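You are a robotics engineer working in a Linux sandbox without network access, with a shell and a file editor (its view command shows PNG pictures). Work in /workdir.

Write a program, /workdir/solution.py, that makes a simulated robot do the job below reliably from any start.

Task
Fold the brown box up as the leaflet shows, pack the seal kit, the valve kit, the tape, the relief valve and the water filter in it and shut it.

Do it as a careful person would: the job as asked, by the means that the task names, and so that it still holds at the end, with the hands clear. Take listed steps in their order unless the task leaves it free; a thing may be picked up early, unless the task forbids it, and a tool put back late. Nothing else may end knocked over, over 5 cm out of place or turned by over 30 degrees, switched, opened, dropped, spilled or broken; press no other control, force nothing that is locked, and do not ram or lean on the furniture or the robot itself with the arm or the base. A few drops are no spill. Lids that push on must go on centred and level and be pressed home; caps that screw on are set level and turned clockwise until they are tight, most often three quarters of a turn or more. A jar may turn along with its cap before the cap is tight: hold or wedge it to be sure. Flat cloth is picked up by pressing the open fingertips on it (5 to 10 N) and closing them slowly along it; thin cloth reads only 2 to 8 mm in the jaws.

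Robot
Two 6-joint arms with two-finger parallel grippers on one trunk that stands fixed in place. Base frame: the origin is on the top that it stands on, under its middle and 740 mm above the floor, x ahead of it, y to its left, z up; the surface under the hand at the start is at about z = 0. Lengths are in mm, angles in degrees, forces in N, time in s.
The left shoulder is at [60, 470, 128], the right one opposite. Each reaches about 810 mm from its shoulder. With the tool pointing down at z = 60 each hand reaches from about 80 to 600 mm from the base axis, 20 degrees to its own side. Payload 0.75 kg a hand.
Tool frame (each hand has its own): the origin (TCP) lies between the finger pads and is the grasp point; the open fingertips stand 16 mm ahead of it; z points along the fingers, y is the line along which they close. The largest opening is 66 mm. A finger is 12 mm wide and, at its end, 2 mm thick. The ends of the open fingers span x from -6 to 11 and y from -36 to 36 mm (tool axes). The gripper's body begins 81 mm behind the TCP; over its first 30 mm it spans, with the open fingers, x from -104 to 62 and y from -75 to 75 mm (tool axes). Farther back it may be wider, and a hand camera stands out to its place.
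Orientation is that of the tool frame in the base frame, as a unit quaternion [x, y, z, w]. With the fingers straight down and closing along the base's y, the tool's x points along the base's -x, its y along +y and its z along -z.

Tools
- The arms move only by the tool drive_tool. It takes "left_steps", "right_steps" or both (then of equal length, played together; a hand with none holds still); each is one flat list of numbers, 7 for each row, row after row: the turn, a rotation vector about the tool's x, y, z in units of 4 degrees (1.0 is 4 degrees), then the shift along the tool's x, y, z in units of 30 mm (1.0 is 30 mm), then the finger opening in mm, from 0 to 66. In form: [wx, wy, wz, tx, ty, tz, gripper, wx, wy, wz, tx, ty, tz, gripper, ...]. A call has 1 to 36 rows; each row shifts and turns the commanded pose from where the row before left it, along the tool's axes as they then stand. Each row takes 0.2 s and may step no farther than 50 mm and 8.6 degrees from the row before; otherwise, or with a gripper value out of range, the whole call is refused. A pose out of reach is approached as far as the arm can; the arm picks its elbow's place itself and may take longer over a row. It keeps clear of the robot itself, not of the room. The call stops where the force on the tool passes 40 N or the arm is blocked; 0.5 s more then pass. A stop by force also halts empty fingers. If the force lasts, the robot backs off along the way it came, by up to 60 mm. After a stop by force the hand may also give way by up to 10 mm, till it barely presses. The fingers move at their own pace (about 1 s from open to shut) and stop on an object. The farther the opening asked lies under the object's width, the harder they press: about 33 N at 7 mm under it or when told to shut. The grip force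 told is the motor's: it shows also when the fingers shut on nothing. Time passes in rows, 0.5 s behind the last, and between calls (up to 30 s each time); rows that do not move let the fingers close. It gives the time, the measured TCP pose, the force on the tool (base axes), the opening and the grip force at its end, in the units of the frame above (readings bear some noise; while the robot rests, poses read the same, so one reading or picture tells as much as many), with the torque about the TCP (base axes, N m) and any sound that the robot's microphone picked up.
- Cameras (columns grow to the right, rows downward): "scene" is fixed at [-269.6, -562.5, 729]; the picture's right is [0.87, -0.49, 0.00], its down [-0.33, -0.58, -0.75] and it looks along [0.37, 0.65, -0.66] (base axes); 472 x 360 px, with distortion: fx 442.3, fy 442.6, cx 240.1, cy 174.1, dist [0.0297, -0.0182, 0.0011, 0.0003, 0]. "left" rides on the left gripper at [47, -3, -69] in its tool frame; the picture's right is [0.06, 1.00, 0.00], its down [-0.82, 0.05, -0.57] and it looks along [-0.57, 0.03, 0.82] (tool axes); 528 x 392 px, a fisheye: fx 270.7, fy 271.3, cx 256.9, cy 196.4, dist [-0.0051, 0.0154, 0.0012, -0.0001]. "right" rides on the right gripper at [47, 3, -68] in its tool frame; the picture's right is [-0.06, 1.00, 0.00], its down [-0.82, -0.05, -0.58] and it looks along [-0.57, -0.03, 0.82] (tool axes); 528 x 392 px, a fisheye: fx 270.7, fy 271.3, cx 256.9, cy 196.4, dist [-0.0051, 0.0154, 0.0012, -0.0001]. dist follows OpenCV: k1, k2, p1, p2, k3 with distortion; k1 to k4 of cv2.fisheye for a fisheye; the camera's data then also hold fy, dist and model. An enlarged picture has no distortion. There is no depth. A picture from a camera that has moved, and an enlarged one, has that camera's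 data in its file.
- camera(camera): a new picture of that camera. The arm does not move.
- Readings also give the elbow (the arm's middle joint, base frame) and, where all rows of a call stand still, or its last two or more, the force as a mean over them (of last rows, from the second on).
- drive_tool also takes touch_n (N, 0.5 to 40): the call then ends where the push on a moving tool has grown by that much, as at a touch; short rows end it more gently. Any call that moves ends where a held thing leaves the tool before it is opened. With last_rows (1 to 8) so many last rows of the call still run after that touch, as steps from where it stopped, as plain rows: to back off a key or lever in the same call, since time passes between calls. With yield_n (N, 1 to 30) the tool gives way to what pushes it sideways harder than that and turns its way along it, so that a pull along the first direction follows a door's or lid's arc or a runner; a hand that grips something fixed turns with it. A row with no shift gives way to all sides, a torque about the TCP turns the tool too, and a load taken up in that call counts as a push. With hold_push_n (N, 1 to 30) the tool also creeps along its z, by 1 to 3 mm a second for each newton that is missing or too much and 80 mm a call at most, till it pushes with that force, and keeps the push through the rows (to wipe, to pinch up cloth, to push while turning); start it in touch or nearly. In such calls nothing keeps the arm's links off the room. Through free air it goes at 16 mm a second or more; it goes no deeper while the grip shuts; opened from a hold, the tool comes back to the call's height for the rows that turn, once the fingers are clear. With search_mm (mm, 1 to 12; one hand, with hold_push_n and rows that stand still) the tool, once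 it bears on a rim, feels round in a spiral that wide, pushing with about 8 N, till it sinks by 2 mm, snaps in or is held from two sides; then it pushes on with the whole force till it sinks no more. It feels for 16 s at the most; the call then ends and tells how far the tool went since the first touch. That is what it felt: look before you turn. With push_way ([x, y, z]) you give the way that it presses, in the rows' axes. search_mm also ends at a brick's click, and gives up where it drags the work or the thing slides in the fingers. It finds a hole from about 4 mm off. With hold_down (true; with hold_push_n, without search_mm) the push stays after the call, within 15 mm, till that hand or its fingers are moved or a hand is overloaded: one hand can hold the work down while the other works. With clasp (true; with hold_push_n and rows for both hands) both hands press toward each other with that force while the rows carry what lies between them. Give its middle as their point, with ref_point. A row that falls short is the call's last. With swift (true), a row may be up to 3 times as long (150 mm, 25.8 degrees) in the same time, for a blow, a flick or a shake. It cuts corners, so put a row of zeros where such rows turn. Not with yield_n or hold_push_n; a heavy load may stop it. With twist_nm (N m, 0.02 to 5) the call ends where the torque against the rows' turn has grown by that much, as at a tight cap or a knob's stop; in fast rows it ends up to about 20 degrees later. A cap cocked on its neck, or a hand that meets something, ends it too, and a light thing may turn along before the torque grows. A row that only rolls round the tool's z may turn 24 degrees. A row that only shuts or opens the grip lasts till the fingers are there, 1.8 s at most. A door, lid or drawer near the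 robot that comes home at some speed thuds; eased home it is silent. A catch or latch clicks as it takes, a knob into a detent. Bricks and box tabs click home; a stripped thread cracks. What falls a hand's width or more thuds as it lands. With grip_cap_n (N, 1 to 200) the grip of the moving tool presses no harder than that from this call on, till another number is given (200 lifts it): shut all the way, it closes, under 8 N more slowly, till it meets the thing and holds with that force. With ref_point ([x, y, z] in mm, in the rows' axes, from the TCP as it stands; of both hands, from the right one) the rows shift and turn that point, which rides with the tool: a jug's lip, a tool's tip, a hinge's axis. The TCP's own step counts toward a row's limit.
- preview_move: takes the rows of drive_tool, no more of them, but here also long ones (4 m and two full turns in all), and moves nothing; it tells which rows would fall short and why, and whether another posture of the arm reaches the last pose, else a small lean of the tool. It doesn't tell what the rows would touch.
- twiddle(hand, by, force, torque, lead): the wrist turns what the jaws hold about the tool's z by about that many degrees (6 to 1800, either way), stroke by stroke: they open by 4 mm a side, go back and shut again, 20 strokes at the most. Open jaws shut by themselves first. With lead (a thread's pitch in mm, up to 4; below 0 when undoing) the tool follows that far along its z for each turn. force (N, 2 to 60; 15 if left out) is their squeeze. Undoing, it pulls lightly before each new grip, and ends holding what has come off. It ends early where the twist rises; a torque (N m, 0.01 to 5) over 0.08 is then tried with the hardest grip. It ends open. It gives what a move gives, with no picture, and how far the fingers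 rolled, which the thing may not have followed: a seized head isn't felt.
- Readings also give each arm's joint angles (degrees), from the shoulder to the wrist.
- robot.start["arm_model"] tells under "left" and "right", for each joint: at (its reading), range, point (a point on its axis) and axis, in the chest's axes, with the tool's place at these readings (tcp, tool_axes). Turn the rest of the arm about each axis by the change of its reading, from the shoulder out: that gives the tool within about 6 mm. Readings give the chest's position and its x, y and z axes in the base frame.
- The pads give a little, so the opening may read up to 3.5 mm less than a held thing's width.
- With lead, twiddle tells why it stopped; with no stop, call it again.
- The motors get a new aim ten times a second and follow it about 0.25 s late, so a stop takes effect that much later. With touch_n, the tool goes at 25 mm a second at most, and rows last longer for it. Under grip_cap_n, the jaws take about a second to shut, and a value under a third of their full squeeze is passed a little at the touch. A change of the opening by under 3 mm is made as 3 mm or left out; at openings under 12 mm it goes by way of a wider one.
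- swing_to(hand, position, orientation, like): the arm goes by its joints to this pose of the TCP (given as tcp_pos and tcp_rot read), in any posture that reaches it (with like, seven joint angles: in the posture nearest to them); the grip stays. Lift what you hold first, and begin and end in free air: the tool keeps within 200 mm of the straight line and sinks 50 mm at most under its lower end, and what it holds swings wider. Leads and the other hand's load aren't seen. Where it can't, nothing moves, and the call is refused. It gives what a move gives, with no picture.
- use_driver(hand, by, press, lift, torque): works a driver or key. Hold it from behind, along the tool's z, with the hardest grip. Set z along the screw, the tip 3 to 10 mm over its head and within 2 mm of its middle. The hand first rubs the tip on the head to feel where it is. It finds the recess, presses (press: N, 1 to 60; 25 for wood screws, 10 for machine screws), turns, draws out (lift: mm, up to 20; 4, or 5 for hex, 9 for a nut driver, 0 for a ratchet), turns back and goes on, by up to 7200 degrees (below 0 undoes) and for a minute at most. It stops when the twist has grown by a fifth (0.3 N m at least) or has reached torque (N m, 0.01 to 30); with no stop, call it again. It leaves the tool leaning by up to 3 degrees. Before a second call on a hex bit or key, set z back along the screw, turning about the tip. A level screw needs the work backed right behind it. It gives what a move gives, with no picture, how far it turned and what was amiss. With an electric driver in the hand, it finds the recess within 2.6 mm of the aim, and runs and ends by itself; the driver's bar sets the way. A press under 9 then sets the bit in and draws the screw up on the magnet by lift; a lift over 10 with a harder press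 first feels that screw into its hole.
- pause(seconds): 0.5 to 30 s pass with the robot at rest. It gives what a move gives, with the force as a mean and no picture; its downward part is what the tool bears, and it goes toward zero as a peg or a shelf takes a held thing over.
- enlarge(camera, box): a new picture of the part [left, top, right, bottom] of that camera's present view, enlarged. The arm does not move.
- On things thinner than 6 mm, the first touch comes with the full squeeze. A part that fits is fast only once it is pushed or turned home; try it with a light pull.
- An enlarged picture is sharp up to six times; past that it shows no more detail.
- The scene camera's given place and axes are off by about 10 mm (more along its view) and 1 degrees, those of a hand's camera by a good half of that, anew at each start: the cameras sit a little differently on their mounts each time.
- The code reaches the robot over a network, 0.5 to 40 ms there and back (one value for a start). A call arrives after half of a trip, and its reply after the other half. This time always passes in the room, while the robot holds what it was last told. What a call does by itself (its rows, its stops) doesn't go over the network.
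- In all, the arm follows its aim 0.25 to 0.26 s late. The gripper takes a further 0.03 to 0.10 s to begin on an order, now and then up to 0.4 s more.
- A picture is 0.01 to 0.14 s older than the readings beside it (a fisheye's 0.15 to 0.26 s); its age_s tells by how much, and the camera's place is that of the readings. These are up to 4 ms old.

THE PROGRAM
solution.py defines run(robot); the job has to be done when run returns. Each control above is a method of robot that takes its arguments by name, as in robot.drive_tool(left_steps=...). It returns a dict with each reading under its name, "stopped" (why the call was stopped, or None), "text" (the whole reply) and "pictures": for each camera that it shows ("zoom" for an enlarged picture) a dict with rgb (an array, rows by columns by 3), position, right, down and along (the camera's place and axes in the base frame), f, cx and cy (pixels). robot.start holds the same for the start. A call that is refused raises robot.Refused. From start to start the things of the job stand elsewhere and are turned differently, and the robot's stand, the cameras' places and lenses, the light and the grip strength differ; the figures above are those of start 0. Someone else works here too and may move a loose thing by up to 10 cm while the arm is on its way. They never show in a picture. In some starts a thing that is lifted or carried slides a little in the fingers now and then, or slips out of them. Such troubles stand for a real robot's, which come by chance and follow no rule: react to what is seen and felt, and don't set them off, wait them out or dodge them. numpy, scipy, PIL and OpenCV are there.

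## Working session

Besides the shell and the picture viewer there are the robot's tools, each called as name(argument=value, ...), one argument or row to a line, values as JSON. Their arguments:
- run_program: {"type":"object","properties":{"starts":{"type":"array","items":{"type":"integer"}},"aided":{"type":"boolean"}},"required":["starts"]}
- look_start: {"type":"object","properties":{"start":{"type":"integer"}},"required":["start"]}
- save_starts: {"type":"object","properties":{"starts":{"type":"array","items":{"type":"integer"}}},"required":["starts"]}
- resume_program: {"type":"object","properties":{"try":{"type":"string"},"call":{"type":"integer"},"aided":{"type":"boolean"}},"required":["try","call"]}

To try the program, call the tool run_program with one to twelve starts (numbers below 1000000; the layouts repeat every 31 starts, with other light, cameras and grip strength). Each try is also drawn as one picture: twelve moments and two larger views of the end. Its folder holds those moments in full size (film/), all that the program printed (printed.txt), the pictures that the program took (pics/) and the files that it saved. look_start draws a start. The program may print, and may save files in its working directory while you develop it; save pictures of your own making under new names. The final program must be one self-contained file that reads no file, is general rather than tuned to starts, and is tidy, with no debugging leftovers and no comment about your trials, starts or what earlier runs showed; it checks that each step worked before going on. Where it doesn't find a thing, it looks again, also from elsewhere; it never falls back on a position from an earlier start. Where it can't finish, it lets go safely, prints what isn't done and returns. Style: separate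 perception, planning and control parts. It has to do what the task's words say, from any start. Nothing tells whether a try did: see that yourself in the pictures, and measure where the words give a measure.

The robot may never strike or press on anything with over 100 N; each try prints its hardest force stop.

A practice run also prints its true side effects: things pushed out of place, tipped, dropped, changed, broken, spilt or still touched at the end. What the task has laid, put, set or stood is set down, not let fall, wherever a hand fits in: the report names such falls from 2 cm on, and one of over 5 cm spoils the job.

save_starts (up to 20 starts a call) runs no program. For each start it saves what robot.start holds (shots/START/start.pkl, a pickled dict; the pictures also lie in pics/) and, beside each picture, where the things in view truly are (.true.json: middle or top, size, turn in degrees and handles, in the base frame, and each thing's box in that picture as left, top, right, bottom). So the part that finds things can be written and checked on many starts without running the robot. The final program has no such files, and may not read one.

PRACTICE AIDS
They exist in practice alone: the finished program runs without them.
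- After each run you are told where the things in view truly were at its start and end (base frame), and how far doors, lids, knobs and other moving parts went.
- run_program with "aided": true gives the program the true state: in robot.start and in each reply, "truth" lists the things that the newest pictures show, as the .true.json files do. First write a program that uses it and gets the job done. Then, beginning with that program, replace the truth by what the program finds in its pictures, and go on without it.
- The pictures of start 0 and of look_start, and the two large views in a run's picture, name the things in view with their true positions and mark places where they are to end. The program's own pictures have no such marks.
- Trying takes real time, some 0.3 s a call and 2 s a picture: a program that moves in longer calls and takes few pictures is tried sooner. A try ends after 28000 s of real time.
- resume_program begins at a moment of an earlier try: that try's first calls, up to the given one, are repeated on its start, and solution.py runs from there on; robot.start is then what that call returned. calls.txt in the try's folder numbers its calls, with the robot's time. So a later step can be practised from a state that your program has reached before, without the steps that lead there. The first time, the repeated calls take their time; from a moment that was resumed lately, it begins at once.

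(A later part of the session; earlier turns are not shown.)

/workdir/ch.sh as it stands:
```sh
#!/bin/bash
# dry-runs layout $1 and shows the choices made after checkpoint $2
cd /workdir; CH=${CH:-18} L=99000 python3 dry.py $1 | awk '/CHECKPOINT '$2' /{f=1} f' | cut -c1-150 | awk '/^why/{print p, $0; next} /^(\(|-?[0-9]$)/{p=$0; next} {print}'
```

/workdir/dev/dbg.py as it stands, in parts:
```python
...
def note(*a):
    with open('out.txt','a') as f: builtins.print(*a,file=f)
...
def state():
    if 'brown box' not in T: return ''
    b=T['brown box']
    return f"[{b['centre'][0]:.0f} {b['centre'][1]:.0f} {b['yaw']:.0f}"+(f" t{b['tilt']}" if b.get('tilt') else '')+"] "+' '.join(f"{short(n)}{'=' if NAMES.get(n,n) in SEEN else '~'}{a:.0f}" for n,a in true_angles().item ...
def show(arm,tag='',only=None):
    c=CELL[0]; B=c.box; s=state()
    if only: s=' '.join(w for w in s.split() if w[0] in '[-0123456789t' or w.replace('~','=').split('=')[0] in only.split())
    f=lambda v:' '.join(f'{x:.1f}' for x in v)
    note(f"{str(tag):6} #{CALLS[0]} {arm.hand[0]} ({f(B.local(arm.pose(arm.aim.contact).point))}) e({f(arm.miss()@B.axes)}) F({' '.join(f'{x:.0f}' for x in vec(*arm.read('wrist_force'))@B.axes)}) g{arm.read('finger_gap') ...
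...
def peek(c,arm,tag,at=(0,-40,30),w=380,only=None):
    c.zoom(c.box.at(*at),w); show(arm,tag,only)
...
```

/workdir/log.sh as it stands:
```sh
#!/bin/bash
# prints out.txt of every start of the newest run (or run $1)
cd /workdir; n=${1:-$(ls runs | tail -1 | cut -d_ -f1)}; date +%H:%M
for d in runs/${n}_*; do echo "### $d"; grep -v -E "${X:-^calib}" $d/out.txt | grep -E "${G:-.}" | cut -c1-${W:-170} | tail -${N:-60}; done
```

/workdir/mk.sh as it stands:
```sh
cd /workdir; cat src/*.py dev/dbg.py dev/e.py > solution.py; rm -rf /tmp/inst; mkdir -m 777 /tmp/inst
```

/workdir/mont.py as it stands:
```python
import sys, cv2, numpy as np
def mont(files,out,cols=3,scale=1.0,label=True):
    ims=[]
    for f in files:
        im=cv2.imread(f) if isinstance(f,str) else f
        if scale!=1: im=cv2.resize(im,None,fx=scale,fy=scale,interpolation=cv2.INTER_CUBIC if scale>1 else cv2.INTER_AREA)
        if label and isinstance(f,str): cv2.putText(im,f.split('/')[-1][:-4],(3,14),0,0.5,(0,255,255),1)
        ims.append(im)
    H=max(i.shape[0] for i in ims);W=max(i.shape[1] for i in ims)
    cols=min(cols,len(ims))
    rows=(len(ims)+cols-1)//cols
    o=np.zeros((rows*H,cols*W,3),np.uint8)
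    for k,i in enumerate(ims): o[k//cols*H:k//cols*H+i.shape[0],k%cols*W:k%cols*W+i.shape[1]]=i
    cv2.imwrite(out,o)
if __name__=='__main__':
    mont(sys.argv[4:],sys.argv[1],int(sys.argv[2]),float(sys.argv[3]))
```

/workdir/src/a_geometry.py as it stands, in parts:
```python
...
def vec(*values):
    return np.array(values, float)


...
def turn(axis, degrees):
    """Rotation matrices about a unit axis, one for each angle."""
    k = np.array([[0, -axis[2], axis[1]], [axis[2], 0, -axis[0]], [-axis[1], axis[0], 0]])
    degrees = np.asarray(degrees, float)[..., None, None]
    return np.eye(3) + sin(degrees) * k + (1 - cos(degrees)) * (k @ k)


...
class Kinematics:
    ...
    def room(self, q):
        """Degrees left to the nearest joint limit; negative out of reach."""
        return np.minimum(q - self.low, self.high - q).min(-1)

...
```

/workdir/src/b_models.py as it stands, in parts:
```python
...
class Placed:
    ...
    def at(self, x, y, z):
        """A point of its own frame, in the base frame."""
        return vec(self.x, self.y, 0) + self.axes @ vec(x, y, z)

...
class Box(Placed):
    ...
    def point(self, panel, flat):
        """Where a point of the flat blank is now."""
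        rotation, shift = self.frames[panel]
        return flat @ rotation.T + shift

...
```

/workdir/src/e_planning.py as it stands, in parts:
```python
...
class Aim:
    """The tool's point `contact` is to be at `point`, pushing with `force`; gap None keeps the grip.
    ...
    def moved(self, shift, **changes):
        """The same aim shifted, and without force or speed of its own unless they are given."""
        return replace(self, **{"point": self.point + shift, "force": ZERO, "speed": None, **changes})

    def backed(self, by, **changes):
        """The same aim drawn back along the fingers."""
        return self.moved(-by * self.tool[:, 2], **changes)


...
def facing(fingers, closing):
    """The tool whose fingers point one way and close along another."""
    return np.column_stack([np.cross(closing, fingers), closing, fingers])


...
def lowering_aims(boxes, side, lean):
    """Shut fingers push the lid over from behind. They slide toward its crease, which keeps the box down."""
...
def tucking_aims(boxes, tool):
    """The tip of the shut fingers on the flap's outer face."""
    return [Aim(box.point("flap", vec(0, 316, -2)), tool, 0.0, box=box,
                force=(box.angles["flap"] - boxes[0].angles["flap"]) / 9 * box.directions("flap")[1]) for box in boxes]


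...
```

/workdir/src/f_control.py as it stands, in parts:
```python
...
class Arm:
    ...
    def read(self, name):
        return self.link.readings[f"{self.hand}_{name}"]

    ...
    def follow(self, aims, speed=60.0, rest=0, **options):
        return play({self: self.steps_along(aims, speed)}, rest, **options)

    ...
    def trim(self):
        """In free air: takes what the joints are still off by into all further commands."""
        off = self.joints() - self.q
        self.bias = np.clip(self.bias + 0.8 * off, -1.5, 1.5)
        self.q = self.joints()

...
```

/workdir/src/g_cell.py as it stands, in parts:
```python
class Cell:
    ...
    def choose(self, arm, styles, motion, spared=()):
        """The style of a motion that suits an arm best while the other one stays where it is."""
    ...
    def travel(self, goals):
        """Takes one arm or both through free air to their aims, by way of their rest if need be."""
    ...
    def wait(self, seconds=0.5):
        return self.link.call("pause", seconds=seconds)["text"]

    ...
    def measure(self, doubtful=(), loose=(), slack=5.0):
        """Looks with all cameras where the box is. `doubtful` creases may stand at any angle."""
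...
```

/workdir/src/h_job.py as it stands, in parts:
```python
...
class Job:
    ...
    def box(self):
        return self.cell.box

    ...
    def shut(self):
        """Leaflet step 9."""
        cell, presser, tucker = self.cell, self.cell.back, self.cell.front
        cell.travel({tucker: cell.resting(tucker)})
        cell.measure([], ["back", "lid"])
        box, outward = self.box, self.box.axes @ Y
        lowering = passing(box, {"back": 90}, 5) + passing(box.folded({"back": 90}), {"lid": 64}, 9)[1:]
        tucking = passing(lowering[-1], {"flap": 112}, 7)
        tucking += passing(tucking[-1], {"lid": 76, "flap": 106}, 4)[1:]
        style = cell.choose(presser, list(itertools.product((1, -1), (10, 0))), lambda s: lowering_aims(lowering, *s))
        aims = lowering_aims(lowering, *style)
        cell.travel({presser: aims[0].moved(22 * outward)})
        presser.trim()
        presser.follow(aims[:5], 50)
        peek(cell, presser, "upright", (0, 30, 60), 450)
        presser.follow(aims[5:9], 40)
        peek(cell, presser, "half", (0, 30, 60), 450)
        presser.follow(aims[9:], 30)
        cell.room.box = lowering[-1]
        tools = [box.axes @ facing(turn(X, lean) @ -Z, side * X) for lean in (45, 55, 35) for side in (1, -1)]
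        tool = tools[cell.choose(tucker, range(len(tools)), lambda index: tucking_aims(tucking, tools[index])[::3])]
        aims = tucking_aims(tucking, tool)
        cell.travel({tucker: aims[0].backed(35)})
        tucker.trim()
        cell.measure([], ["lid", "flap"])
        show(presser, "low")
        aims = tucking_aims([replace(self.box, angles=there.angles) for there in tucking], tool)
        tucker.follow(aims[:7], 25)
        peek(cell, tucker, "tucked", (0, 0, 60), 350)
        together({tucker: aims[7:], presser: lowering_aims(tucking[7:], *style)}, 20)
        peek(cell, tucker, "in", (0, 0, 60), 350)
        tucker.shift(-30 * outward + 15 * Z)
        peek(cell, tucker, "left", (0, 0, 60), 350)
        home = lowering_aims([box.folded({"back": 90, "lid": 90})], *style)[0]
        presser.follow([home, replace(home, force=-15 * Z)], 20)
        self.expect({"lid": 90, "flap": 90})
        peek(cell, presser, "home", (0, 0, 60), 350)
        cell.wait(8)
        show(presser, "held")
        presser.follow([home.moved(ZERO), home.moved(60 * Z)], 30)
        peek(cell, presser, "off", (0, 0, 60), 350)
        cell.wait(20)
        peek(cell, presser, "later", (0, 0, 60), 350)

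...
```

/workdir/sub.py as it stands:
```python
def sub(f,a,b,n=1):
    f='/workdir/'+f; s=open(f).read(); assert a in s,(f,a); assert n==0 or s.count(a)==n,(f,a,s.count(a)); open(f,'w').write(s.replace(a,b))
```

```bash
cd /workdir && X='^(calib|pair|way|down|push|lift|over|grip|slide|merit|rocked|behind)' N=90 W=150 ./log.sh | awk '/CHECKPOINT s14/{f=1} f'
```

```text
CHECKPOINT s14 call 343 t 640.2 [157 27 4] back=28 lid=5 flap=60 rw~93 lw~95
took   #348 r (-113.6 -220.4 15.1) e(0.8 -0.3 -0.9) F(1 0 4) g44 [157 27 4]
low    #351 r (-53.1 30.7 15.4) e(-0.1 1.7 -3.6) F(-0 2 2) g44 [157 27 4]
put    #352 r (-53.1 31.8 6.2) e(-0.1 2.8 -0.8) F(-1 -1 5) g44 [157 27 4]
seal kit [-54.2  31.4  13. ] -86.0
CHECKPOINT s15 call 356 t 661.5 [157 27 4] back=28 lid=5 flap=60 rw~93 lw=95
took   #361 r (-122.9 -320.3 16.3) e(-0.8 -0.5 -0.9) F(-0 1 6) g45 [157 27 4]
low    #364 r (55.0 31.6 20.2) e(2.0 2.6 1.2) F(1 2 2) g45 [157 27 4]
put    #365 r (54.6 31.2 9.2) e(1.6 2.2 2.2) F(0 1 6) g45 [157 28 4]
valve kit [53.9 29.1 13. ] -86.0
CHECKPOINT s16 call 369 t 684.7 [157 28 4] back=28 lid~5 flap~60 rw=93 lw~95
took   #374 r (-13.9 -228.6 14.4) e(0.7 -0.7 -1.6) F(-2 -2 3) g51 [157 28 4]
low    #377 r (-7.2 -32.1 19.7) e(0.8 2.9 0.7) F(0 1 2) g51 [157 28 4]
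put    #378 r (-6.3 -32.5 8.0) e(1.7 2.5 1.0) F(-0 1 3) g51 [157 28 4]
tape [ -7.5 -32.9  12. ] -91.0
CHECKPOINT s17 call 382 t 703.8 [157 28 4] back=28 lid~5 flap=60 rw~93 lw~95
took   #387 r (-18.2 -329.8 13.7) e(-0.8 -1.9 -2.3) F(2 3 5) g23 [157 28 4]
low    #390 r (59.5 -26.9 20.5) e(2.5 5.1 1.5) F(-0 2 1) g23 [157 28 4]
put    #391 r (58.8 -29.4 6.3) e(1.8 2.6 -0.7) F(0 1 3) g23 [157 28 4]
relief valve [ 57.8 -31.3  14. ] -87.0
CHECKPOINT s18 call 395 t 724.8 [157 28 4] back=28 lid~5 flap=60 rw~93 lw~95
took   #400 r (71.2 -285.7 14.7) e(0.5 -0.9 -1.3) F(1 2 3) g23 [157 28 4]
low    #403 r (3.1 40.8 19.5) e(3.1 4.8 0.5) F(-1 2 2) g23 [157 28 4]
put    #404 r (1.0 41.5 6.4) e(1.0 5.5 -0.6) F(1 2 2) g23 [157 28 4]
water filter [-0.4 41.8 14. ] 4.0
CHECKPOINT s19 call 408 t 745.7 [157 28 4] back=28 lid=5 flap~60 rw~93 lw~95
meas #413 t751 [-0.9  0.2 -0.1] back 31/28 lid 2/5
upright #417 l (1.0 74.7 189.4) e(1.0 -4.3 5.0) F(-1 6 -3) g0 [158 22 4] back=82 lid=11 flap=64 rw=93 lw=95
half   #419 l (1.7 19.5 150.6) e(1.7 -6.6 7.5) F(0 7 -1) g0 [160 -11 4] back=90 lid=13 flap=64 rw=93 lw=95
meas #426 t775 [-3.6 72.2 -1.4] lid 68/11 flap 59/64
  BAD {'lid': 10.9}
low    #426 l (-1.7 1.0 95.6) e(1.0 -6.1 5.0) F(0 1 4) g0 [162 -40 4] back=90 lid=11 flap=64 rw=93 lw=95
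tucked #428 r (0.4 -56.4 97.8) e(0.4 5.2 4.1) F(-2 -6 -0) g0 [162 -40 4] back=90 lid=11 flap=64 rw=93 lw=95
in     #430 r (1.0 -65.3 68.8) e(1.0 4.3 5.6) F(0 1 4) g0 [163 -47 4] back=90 lid=13 flap~64 rw=93 lw~95
left   #432 r (2.9 -98.5 79.3) e(2.2 1.1 1.1) F(2 5 -1) g0 [163 -47 4] back=90 lid=13 flap~64 rw=93 lw=95
home   #434 l (-2.0 -0.5 53.4) e(0.5 0.2 -2.7) F(-1 -0 3) g0 [165 -52 1] back=90 lid=14 flap~64 rw~93 lw=95
held   #435 l (-2.7 1.0 51.1) e(-0.2 1.7 -5.0) F(-0 1 3) g0 [165 -52 1] back=90 lid=13 flap~64 rw~93 lw~95
off    #437 l (-0.8 -6.4 122.7) e(1.7 -5.7 6.6) F(2 -0 -5) g0 [166 -54 1] back=86 lid=10 flap=63 rw=93 lw=95
later  #439 l (-0.8 -8.0 127.8) e(1.7 -7.3 11.7) F(1 -1 -2) g0 [166 -54 1] back=86 lid=10 flap=63 rw=93 lw=95
CHECKPOINT s20 call 440 t 817.7 [166 -54 1] back=86 lid=10 flap=63 rw=93 lw=95
real 528 cpu 6 [166 -54 1] back=86 lid=10 flap=63 rw=93 lw=95
```

```bash
cd /workdir && sed -n '407,409p' runs/051_start17/calls.txt; python3 - <<'E'
from sub import sub
s=open('src/h_job.py').read()
a=s.index('        style = cell.choose(presser'); b=s.index('        cell.measure([], ["lid", "flap"])')
s=s[:a]+'''        tools = [box.axes @ facing(turn(X, lean) @ -Z, side * X) for lean in (45, 38) for side in (1, -1)]

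        def stop(tool):
            return Aim(box.at(0, -89, 38), tool, 50.0)

        tool = tools[cell.choose(tucker, range(len(tools)), lambda index: [replace(stop(tools[index]), box=lowering[-1])]
                                 + tucking_aims(tucking, tools[index])[::3])]
        style = cell.choose(presser, list(itertools.product((1, -1), (10, 0))), lambda s: lowering_aims(lowering, *s))
        aims = lowering_aims(lowering, *style)
        cell.travel({presser: aims[0].moved(22 * outward), tucker: stop(tool).backed(20)})
        presser.trim()
        tucker.trim()
        tucker.follow([stop(tool)], 40)
        presser.follow(aims[:5], 50)
        peek(cell, presser, "upright", (0, 30, 60), 450)
        presser.follow(aims[5:9], 40)
        peek(cell, presser, "half", (0, 30, 60), 450)
        presser.follow(aims[9:], 30)
        cell.room.box = lowering[-1]
        aims = tucking_aims(tucking, tool)
        tucker.follow([stop(tool).backed(40), aims[0].backed(35)])
        tucker.trim()
'''+s[b:]
open('src/h_job.py','w').write(s)
sub('src/e_planning.py','''vec(0, 316, -2)), tool, 0.0,''','''vec(0, 316, -2)), tool, 50.0,''')
E
./mk.sh; CH=4 ./ch.sh 17 s19
```

```text
407 744.6 s camera
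408 745.7 s pause
409 750.1 s drive_tool
CHECKPOINT s19 454
0 why r thing39:-1/e-3 . . ./e-2 ./e-3
1 why r ./e-3 . . ./e-2 ./e-3
2 why r thing39:16/e-3 . . . .
3 why r ./e-3 . . . .
merit 12.8 3
(1, 10) why l . . . . . . . . . . . . .
(1, 0) why l . . . . . . . . . . . . .
(-1, 10) why l . . . . . . . . . . . . .
(-1, 0) why l . . . . . . . . . . . . .
merit 16.8 (1, 0)
CHECKPOINT s20 492
real 14 cpu 15 [73 154 4] 
```

resume_program(
  try="051_start17",
  call=408,
  aided=true,
)

```text
start 17: the program ran to its end; ended at 817 s after 33 calls; force stops 0; side effects: kit box lid is still touched; picture: runs/052_start17/film.png
truly, at the start (base frame, mm): brown box middle [73.0, 154.0, 2.0], turned 4.0 degrees; seal kit middle [59.0, -198.0, 22.0], turned -3.0 degrees; brown box inside top [73.0, 156.0, 3.0], turned 4.0 degrees; valve kit middle [58.0, -298.0, 22.0], turned 2.0 degrees; tape middle [159.0, -199.0, 21.0], turned -91.0 degrees; relief valve middle [163.0, -299.0, 23.0], turned -91.0 degrees; water filter middle [248.0, -250.0, 23.0], turned -1.0 degrees; spares board middle [143.0, -249.0, 6.0], turned -91.0 degrees; brown box right lid wing middle [181.0, 376.0, 2.0], turned to 0.0 degrees (shut 90.0, open 0.0); box leaflet middle [385.0, 135.0, 133.0], turned -95.0 degrees; brown box right back ear middle [198.0, 270.0, 2.0], turned to 0.0 degrees (shut 90.0, open 0.0); orange t-shirt middle [617.0, -284.0, 46.0], its own corners (two of the hem, then the upper outer ends) [[518.0, -241.0, 2.0], [550.0, -259.0, 1.0], [520.0, -323.0, 30.0], [520.0, -309.0, 4.0]], the middle of its top edge [675.0, -305.0, 79.0], 12% lying open; brown box lid middle [59.0, 365.0, 2.0], turned to 0.0 degrees (shut 90.0, open 0.0); brown box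 right side middle [206.0, 163.0, 2.0], turned to 0.0 degrees (shut 90.0, open 0.0)
truly, at the end (base frame, mm): brown box middle [159.0, 24.0, 2.0], turned 4.0 degrees; seal kit middle [104.0, 54.0, 13.0], turned -86.0 degrees; valve kit middle [212.0, 59.0, 13.0], turned -86.0 degrees; water filter middle [156.0, 68.0, 14.0], turned 4.0 degrees; brown box wall top middle [164.0, -54.0, 55.0], turned to 82.5 degrees (shut 90.0, open 0.0); brown box lid middle [157.0, 55.0, 103.0], turned to 58.4 degrees (shut 90.0, open 0.0); brown box lid flap middle [162.0, -24.0, 143.0], turned to 64.5 degrees (shut 90.0, open 0.0); brown box front wall middle [164.0, -57.0, 28.0], turned to 89.5 degrees (shut 90.0, open 0.0); brown box inner wall middle [163.0, -50.0, 29.0], turned to 96.7 degrees (shut 90.0, open 0.0); brown box right lid wing middle [259.0, 45.0, 90.0], turned to 93.1 degrees (shut 90.0, open 0.0); brown box left lid wing middle [58.0, 33.0, 90.0], turned to 94.5 degrees (shut 90.0, open 0.0); brown box back wall middle [153.0, 110.0, 28.0], turned to 81.7 degrees (shut 90.0, open 0.0); brown box right back ear middle [230.0, 107.0, 27.0], turned to 89.9 degrees (shut 90.0, open 0.0); brown box right side middle [264.0, 31.0, 28.0], turned to 91.2 degrees (shut 90.0, open 0.0); brown box left back ear middle [77.0, 98.0, 28.0], turned to 89.1 degrees (shut 90.0, open 0.0); brown box left side middle [52.0, 18.0, 28.0], turned to 89.4 degrees (shut 90.0, open 0.0)
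truly, parts that move: brown box right lid wing turns from 90 (shut) to 0 (open) degrees: 0 at the start, 0 to 162 on the way, 93.1 at the end; brown box right back ear turns from 90 (shut) to 0 (open) degrees: 0 at the start, 0 to 90 on the way, 89.9 at the end; brown box lid turns from 90 (shut) to 0 (open) degrees: 0 at the start, -0.6 to 77.2 on the way, 58.4 at the end; brown box right side turns from 90 (shut) to 0 (open) degrees: 0 at the start, 0 to 91.3 on the way, 91.2 at the end; brown box wall top turns from 90 (shut) to 0 (open) degrees: 79.9 at the start, 79.6 to 82.5 on the way, 82.5 at the end; brown box inner wall turns from 90 (shut) to 0 (open) degrees: 99.2 at the start, 96.7 to 100.5 on the way, 96.7 at the end; brown box front wall turns from 90 (shut) to 0 (open) degrees: 89.6 at the start, 89.5 to 90.2 on the way, 89.5 at the end; brown box back wall turns from 90 (shut) to 0 (open) degrees: 0.1 at the start, -0.9 to 90.5 on the way, 81.7 at the end
```

```bash
cd /workdir && N=90 W=150 ./log.sh; python3 mont.py /tmp/m.png 4 0.8 $(ls $(ls -d runs/* | tail -1)/pics/*zoom.png | tail -9 | head -8)
```

```text
14:52
### runs/052_start17
RESUMED s19 /tmp/ck/745.7_178_238_284_154_76_91.pkl [745.7 177.6 238.4 284.4 153.6  75.6  91.5]
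meas #413 t751 [-0.8  0.1 -0.1] back 31/28 lid 2/5
merit 12.4 3
merit 16.2 (1, 10)
upright #419 l (0.9 75.5 191.8) e(0.9 -3.8 7.3) F(-1 6 -2) g0 [157 28 3] back~28 lid=11 flap=64 rw=93 lw=95
half   #421 l (1.0 18.6 154.9) e(1.0 -7.5 11.7) F(-1 6 0) g0 [157 29 3] back~28 lid=32 flap=64 rw=93 lw=95
meas #427 t774 [-1.5 -0.6  1. ] lid 61/60 flap 62/63
low    #427 l (-0.1 3.1 100.3) e(-0.8 -6.7 9.7) F(1 -1 4) g0 [157 30 3] back=90 lid=60 flap=63 rw=93 lw=95
tucked #429 r (2.0 -59.8 94.0) e(2.0 1.8 0.3) F(-1 -8 1) g50 [157 30 3] back=87 lid=66 flap=110 rw=93 lw=95
in     #431 r (2.7 -67.6 64.0) e(2.7 2.0 0.7) F(-1 -1 3) g50 [157 30 3] back=86 lid=77 flap=103 rw=93 lw=94
left   #433 r (2.4 -98.9 77.9) e(2.4 0.6 -0.3) F(1 6 -2) g50 [157 30 3] back=86 lid=77 flap=90 rw=93 lw=94
home   #435 l (0.8 -11.0 83.2) e(0.1 -12.9 27.1) F(-1 6 26) g0 [159 25 4] back=90 lid=73 flap=96 rw=93 lw=94
held   #436 l (0.8 -11.2 83.1) e(0.1 -13.2 27.0) F(1 5 26) g0 [159 25 4] inner=97 back=90 lid=73 flap=96 rw=93 lw=94
off    #438 l (-0.3 -4.8 126.4) e(-0.9 -6.7 10.3) F(0 -1 -4) g0 [159 24 4] inner=97 back=88 lid=71 flap=65 rw=93 lw=94
later  #440 l (0.3 -7.0 131.7) e(-0.3 -8.9 15.6) F(0 -1 -2) g0 [159 24 4] inner=97 back=82 lid=58 flap=64 rw=93 lw=94
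CHECKPOINT s20 call 441 t 816.6 [159 24 4] inner=97 back=82 lid=58 flap=64 rw=93 lw=94
real 141 cpu 2 [159 24 4] inner=97 back=82 lid=58 flap=64 rw=93 lw=94
```

View /tmp/m.png

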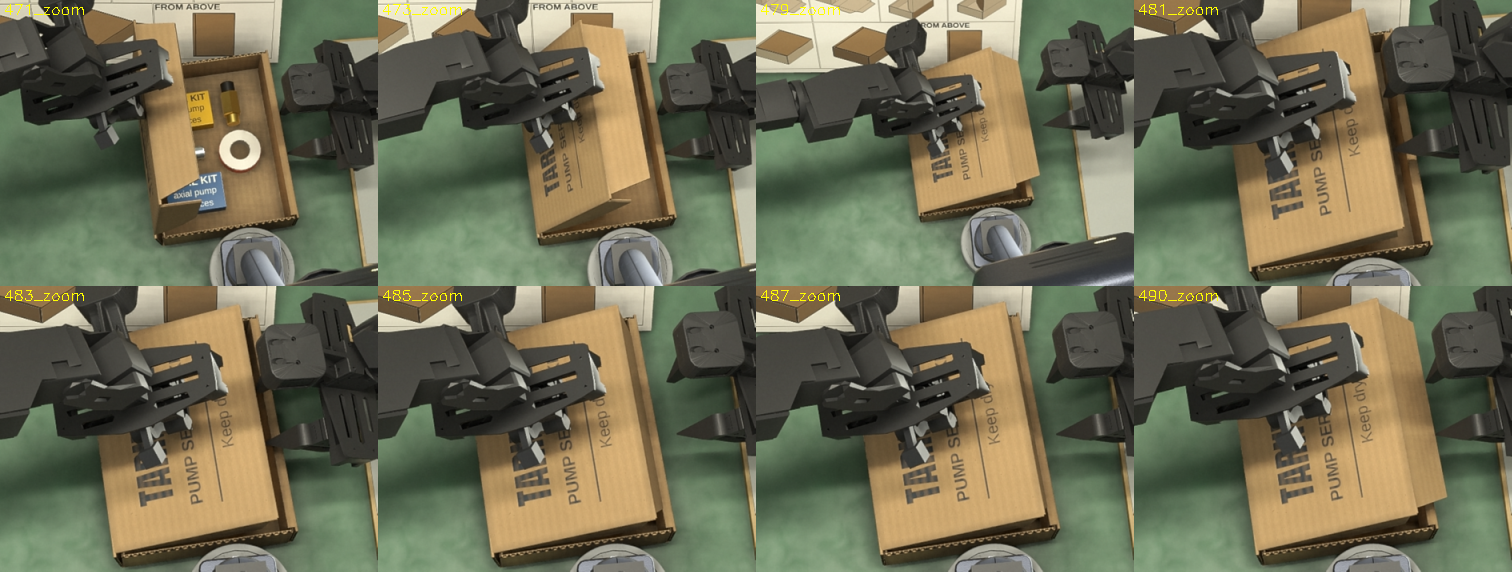

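```bash
cd /workdir && python3 - <<'E'
from sub import sub
sub('src/h_job.py','''        tucker.follow([stop(tool)], 40)
        presser.follow(aims[:5], 50)
        peek(cell, presser, "upright", (0, 30, 60), 450)
        presser.follow(aims[5:9], 40)
        peek(cell, presser, "half", (0, 30, 60), 450)
        presser.follow(aims[9:], 30)
''','''        seat = Aim(box.at(0, -72, 61), tool, 50.0)
        tucker.follow([stop(tool).backed(45), seat.moved(8 * Z), replace(seat, speed=20), replace(seat, force=-25 * Z)])
        peek(cell, tucker, "seat", (0, 30, 60), 450)
        cell.wait(8)
        show(tucker, "seat")
        tucker.follow([seat.moved(8 * Z), stop(tool).backed(45), stop(tool)], 40)
        show(tucker, "seat")
        note(presser.bias)
        for part in (aims[:5], aims[5:9], aims[9:12], aims[12:]):
            presser.follow(part, 40)
            show(presser, "part")
            presser.trim()
            note(presser.bias)
''')
sub('src/h_job.py','''{"lid": 76, "flap": 106}, 4)''','''{"lid": 80, "flap": 104}, 5)''')
sub('src/e_planning.py','''    return [Aim(box.point("flap", vec(0, 316, -2)), tool, 50.0, box=box,
''','''    return [Aim(np.maximum(box.point("flap", vec(0, 316, -2)), (-np.inf, -np.inf, 64)), tool, 50.0, box=box,
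''')
sub('src/h_job.py','''home.moved(60 * Z)], 30)''','''home.moved(80 * Z)], 30)''')
sub('dev/dbg.py',"""abs(a-{'rim':80,'inner':100}.get(n,90))<3))""","""abs(a-90)<3))""")
sub('dev/dbg.py',"get('inner',0)>95","get('inner',0)>85")
E
./mk.sh
```

```text
(no output)
```

resume_program(
  try="051_start17",
  call=408,
  aided=true,
)

```text
start 17: the program ran to its end; ended at 833 s after 35 calls; force stops 0; side effects: none; picture: runs/053_start17/film.png
truly, at the start (base frame, mm): brown box middle [73.0, 154.0, 2.0], turned 4.0 degrees; seal kit middle [59.0, -198.0, 22.0], turned -3.0 degrees; brown box inside top [73.0, 156.0, 3.0], turned 4.0 degrees; valve kit middle [58.0, -298.0, 22.0], turned 2.0 degrees; tape middle [159.0, -199.0, 21.0], turned -91.0 degrees; relief valve middle [163.0, -299.0, 23.0], turned -91.0 degrees; water filter middle [248.0, -250.0, 23.0], turned -1.0 degrees; spares board middle [143.0, -249.0, 6.0], turned -91.0 degrees; brown box right lid wing middle [181.0, 376.0, 2.0], turned to 0.0 degrees (shut 90.0, open 0.0); box leaflet middle [385.0, 135.0, 133.0], turned -95.0 degrees; brown box right back ear middle [198.0, 270.0, 2.0], turned to 0.0 degrees (shut 90.0, open 0.0); orange t-shirt middle [617.0, -284.0, 46.0], its own corners (two of the hem, then the upper outer ends) [[518.0, -241.0, 2.0], [550.0, -259.0, 1.0], [520.0, -323.0, 30.0], [520.0, -309.0, 4.0]], the middle of its top edge [675.0, -305.0, 79.0], 12% lying open; brown box lid middle [59.0, 365.0, 2.0], turned to 0.0 degrees (shut 90.0, open 0.0); brown box right side middle [206.0, 163.0, 2.0], turned to 0.0 degrees (shut 90.0, open 0.0)
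truly, at the end (base frame, mm): brown box middle [158.0, 34.0, 2.0], turned 3.0 degrees; brown box wall top middle [163.0, -44.0, 55.0], turned to 80.2 degrees (shut 90.0, open 0.0); brown box front wall middle [163.0, -47.0, 28.0], turned to 89.6 degrees (shut 90.0, open 0.0); brown box inner wall middle [162.0, -40.0, 30.0], turned to 98.9 degrees (shut 90.0, open 0.0); brown box lid flap middle [162.0, -36.0, 26.0], turned to 85.1 degrees (shut 90.0, open 0.0); brown box lid middle [157.0, 41.0, 51.0], turned to 94.7 degrees (shut 90.0, open 0.0); brown box back wall middle [153.0, 117.0, 28.0], turned to 87.8 degrees (shut 90.0, open 0.0); brown box left lid wing middle [57.0, 33.0, 31.0], turned to 94.1 degrees (shut 90.0, open 0.0); brown box right side middle [264.0, 41.0, 28.0], turned to 91.2 degrees (shut 90.0, open 0.0); brown box left side middle [51.0, 28.0, 28.0], turned to 89.7 degrees (shut 90.0, open 0.0); brown box left back ear middle [76.0, 108.0, 28.0], turned to 89.5 degrees (shut 90.0, open 0.0); spares board middle [143.0, -249.0, 6.0], turned -91.0 degrees; box leaflet middle [385.0, 135.0, 133.0], turned -95.0 degrees
truly, parts that move: brown box right lid wing turns from 90 (shut) to 0 (open) degrees: 0 at the start, 0 to 93.2 on the way, 92.8 at the end; brown box right back ear turns from 90 (shut) to 0 (open) degrees: 0 at the start, 0 to 90 on the way, 90 at the end; brown box lid turns from 90 (shut) to 0 (open) degrees: 0 at the start, 0 to 94.7 on the way, 94.7 at the end; brown box right side turns from 90 (shut) to 0 (open) degrees: 0 at the start, 0 to 91.2 on the way, 91.2 at the end; brown box back wall turns from 90 (shut) to 0 (open) degrees: 28.2 at the start, 28.2 to 90.5 on the way, 87.8 at the end; brown box left back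 ear turns from 90 (shut) to 0 (open) degrees: 89.9 at the start, 89.3 to 90 on the way, 89.5 at the end; brown box wall top turns from 90 (shut) to 0 (open) degrees: 79.7 at the start, 79.7 to 80.2 on the way, 80.2 at the end; brown box left side turns from 90 (shut) to 0 (open) degrees: 89.4 at the start, 89.4 to 89.7 on the way, 89.7 at the end
```

```bash
cd /workdir && N=90 W=150 ./log.sh; python3 mont.py /tmp/m.png 4 0.8 $(ls $(ls -d runs/* | tail -1)/pics/*zoom.png | tail -4)
```

```text
14:55
### runs/053_start17
RESUMED s19 /tmp/ck/745.7_178_238_284_154_76_91.pkl [745.7 177.6 238.4 284.4 153.6  75.6  91.5]
meas #413 t751 [-0.9  0.1 -0.1] back 31/28 lid 2/5
merit 12.4 3
merit 16.2 (1, 10)
seat   #418 r (-1.1 -71.0 59.5) e(-1.1 1.0 -1.5) F(1 8 12) g50 [157 26 4] rim=80 inner=99 back~28 lid=4 flap=60 rw=93 lw=95
seat   #419 r (-1.3 -71.2 59.2) e(-1.3 0.8 -1.8) F(2 5 13) g50 [157 25 3] rim=80 inner=99 back~28 lid=4 flap=60 rw=93 lw=95
seat   #420 r (1.3 -87.8 38.3) e(1.3 1.2 0.3) F(-3 -6 3) g50 [157 28 3] rim=80 inner=99 back~28 lid=4 flap=60 rw=93 lw=95
[ 0.4  0.7  0.2 -0.2 -0.5  0.6]
part   #421 l (1.7 76.1 190.9) e(1.7 -3.4 6.4) F(-1 5 -1) g0 [158 29 3] rim=80 inner=99 back~28 lid=11 flap=64 rw=93 lw=95
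[ 0.4  0.4 -0.3 -0.2 -0.9  0.2]
part   #422 l (0.4 23.2 148.8) e(0.4 -2.9 5.5) F(-1 5 -0) g0 [158 29 3] rim=80 inner=99 back=90 lid=32 flap=64 rw=93 lw=95
[ 0.3  0.2 -0.6  0.1 -1.2  0.1]
part   #423 l (-0.4 10.4 103.1) e(-0.4 -1.0 -0.3) F(1 -0 4) g0 [158 30 3] rim=80 inner=99 back=90 lid=57 flap=63 rw=93 lw=95
[ 0.2  0.2 -0.4 -0.  -1.5  0.3]
part   #424 l (-0.4 9.9 91.7) e(-0.4 -1.2 1.1) F(1 -1 4) g0 [158 30 3] rim=80 inner=99 back=90 lid=64 flap=63 rw=93 lw=95
[ 0.2  0.1 -0.5 -0.1 -1.5  0.3]
meas #429 t790 [-1.3 -0.2  0.8] lid 65/64 flap 62/63
low    #429 l (-1.2 8.4 90.8) e(-0.5 -1.0 0.2) F(1 -0 4) g0 [158 30 3] rim=80 inner=99 back=90 lid=64 flap=63 rw=93 lw=95
tucked #431 r (1.9 -62.5 92.4) e(1.9 -0.9 -1.3) F(-1 -11 -1) g50 [158 30 3] rim=80 inner=99 back=85 lid=72 flap=106 rw=93 lw=95
in     #433 r (3.2 -69.6 65.7) e(3.2 1.2 1.7) F(2 4 -0) g50 [158 34 3] rim=80 inner=99 back=87 lid=86 flap=92 rw=93 lw=94
left   #435 r (0.9 -101.2 79.5) e(0.9 -0.4 0.5) F(2 6 -1) g50 [158 34 3] rim=80 inner=99 back=87 lid=86 flap=92 rw=93 lw=94
home   #437 l (-0.8 3.2 53.8) e(-0.1 1.7 -2.3) F(1 -6 10) g0 [158 34 3] rim=80 inner=99 back=88 lid=95 flap=85 rw=93 lw=94
held   #438 l (-1.1 3.4 53.7) e(-0.3 1.9 -2.4) F(0 -4 10) g0 [158 34 3] rim=80 inner=99 back=88 lid=95 flap=85 rw=93 lw=94
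off    #440 l (-2.0 1.5 136.2) e(-1.3 -0.1 0.1) F(2 -2 -3) g0 [158 34 3] rim=80 inner=99 back=88 lid=95 flap=85 rw=93 lw=94
later  #442 l (-2.2 -0.3 141.0) e(-1.5 -1.8 4.9) F(1 -3 -1) g0 [158 34 3] rim=80 inner=99 back=88 lid=95 flap=85 rw=93 lw=94
CHECKPOINT s20 call 443 t 832.7 [158 34 3] rim=80 inner=99 back=88 lid=95 flap=85 rw=93 lw=94
real 133 cpu 1 [158 34 3] rim=80 inner=99 back=88 lid=95 flap=85 rw=93 lw=94
```

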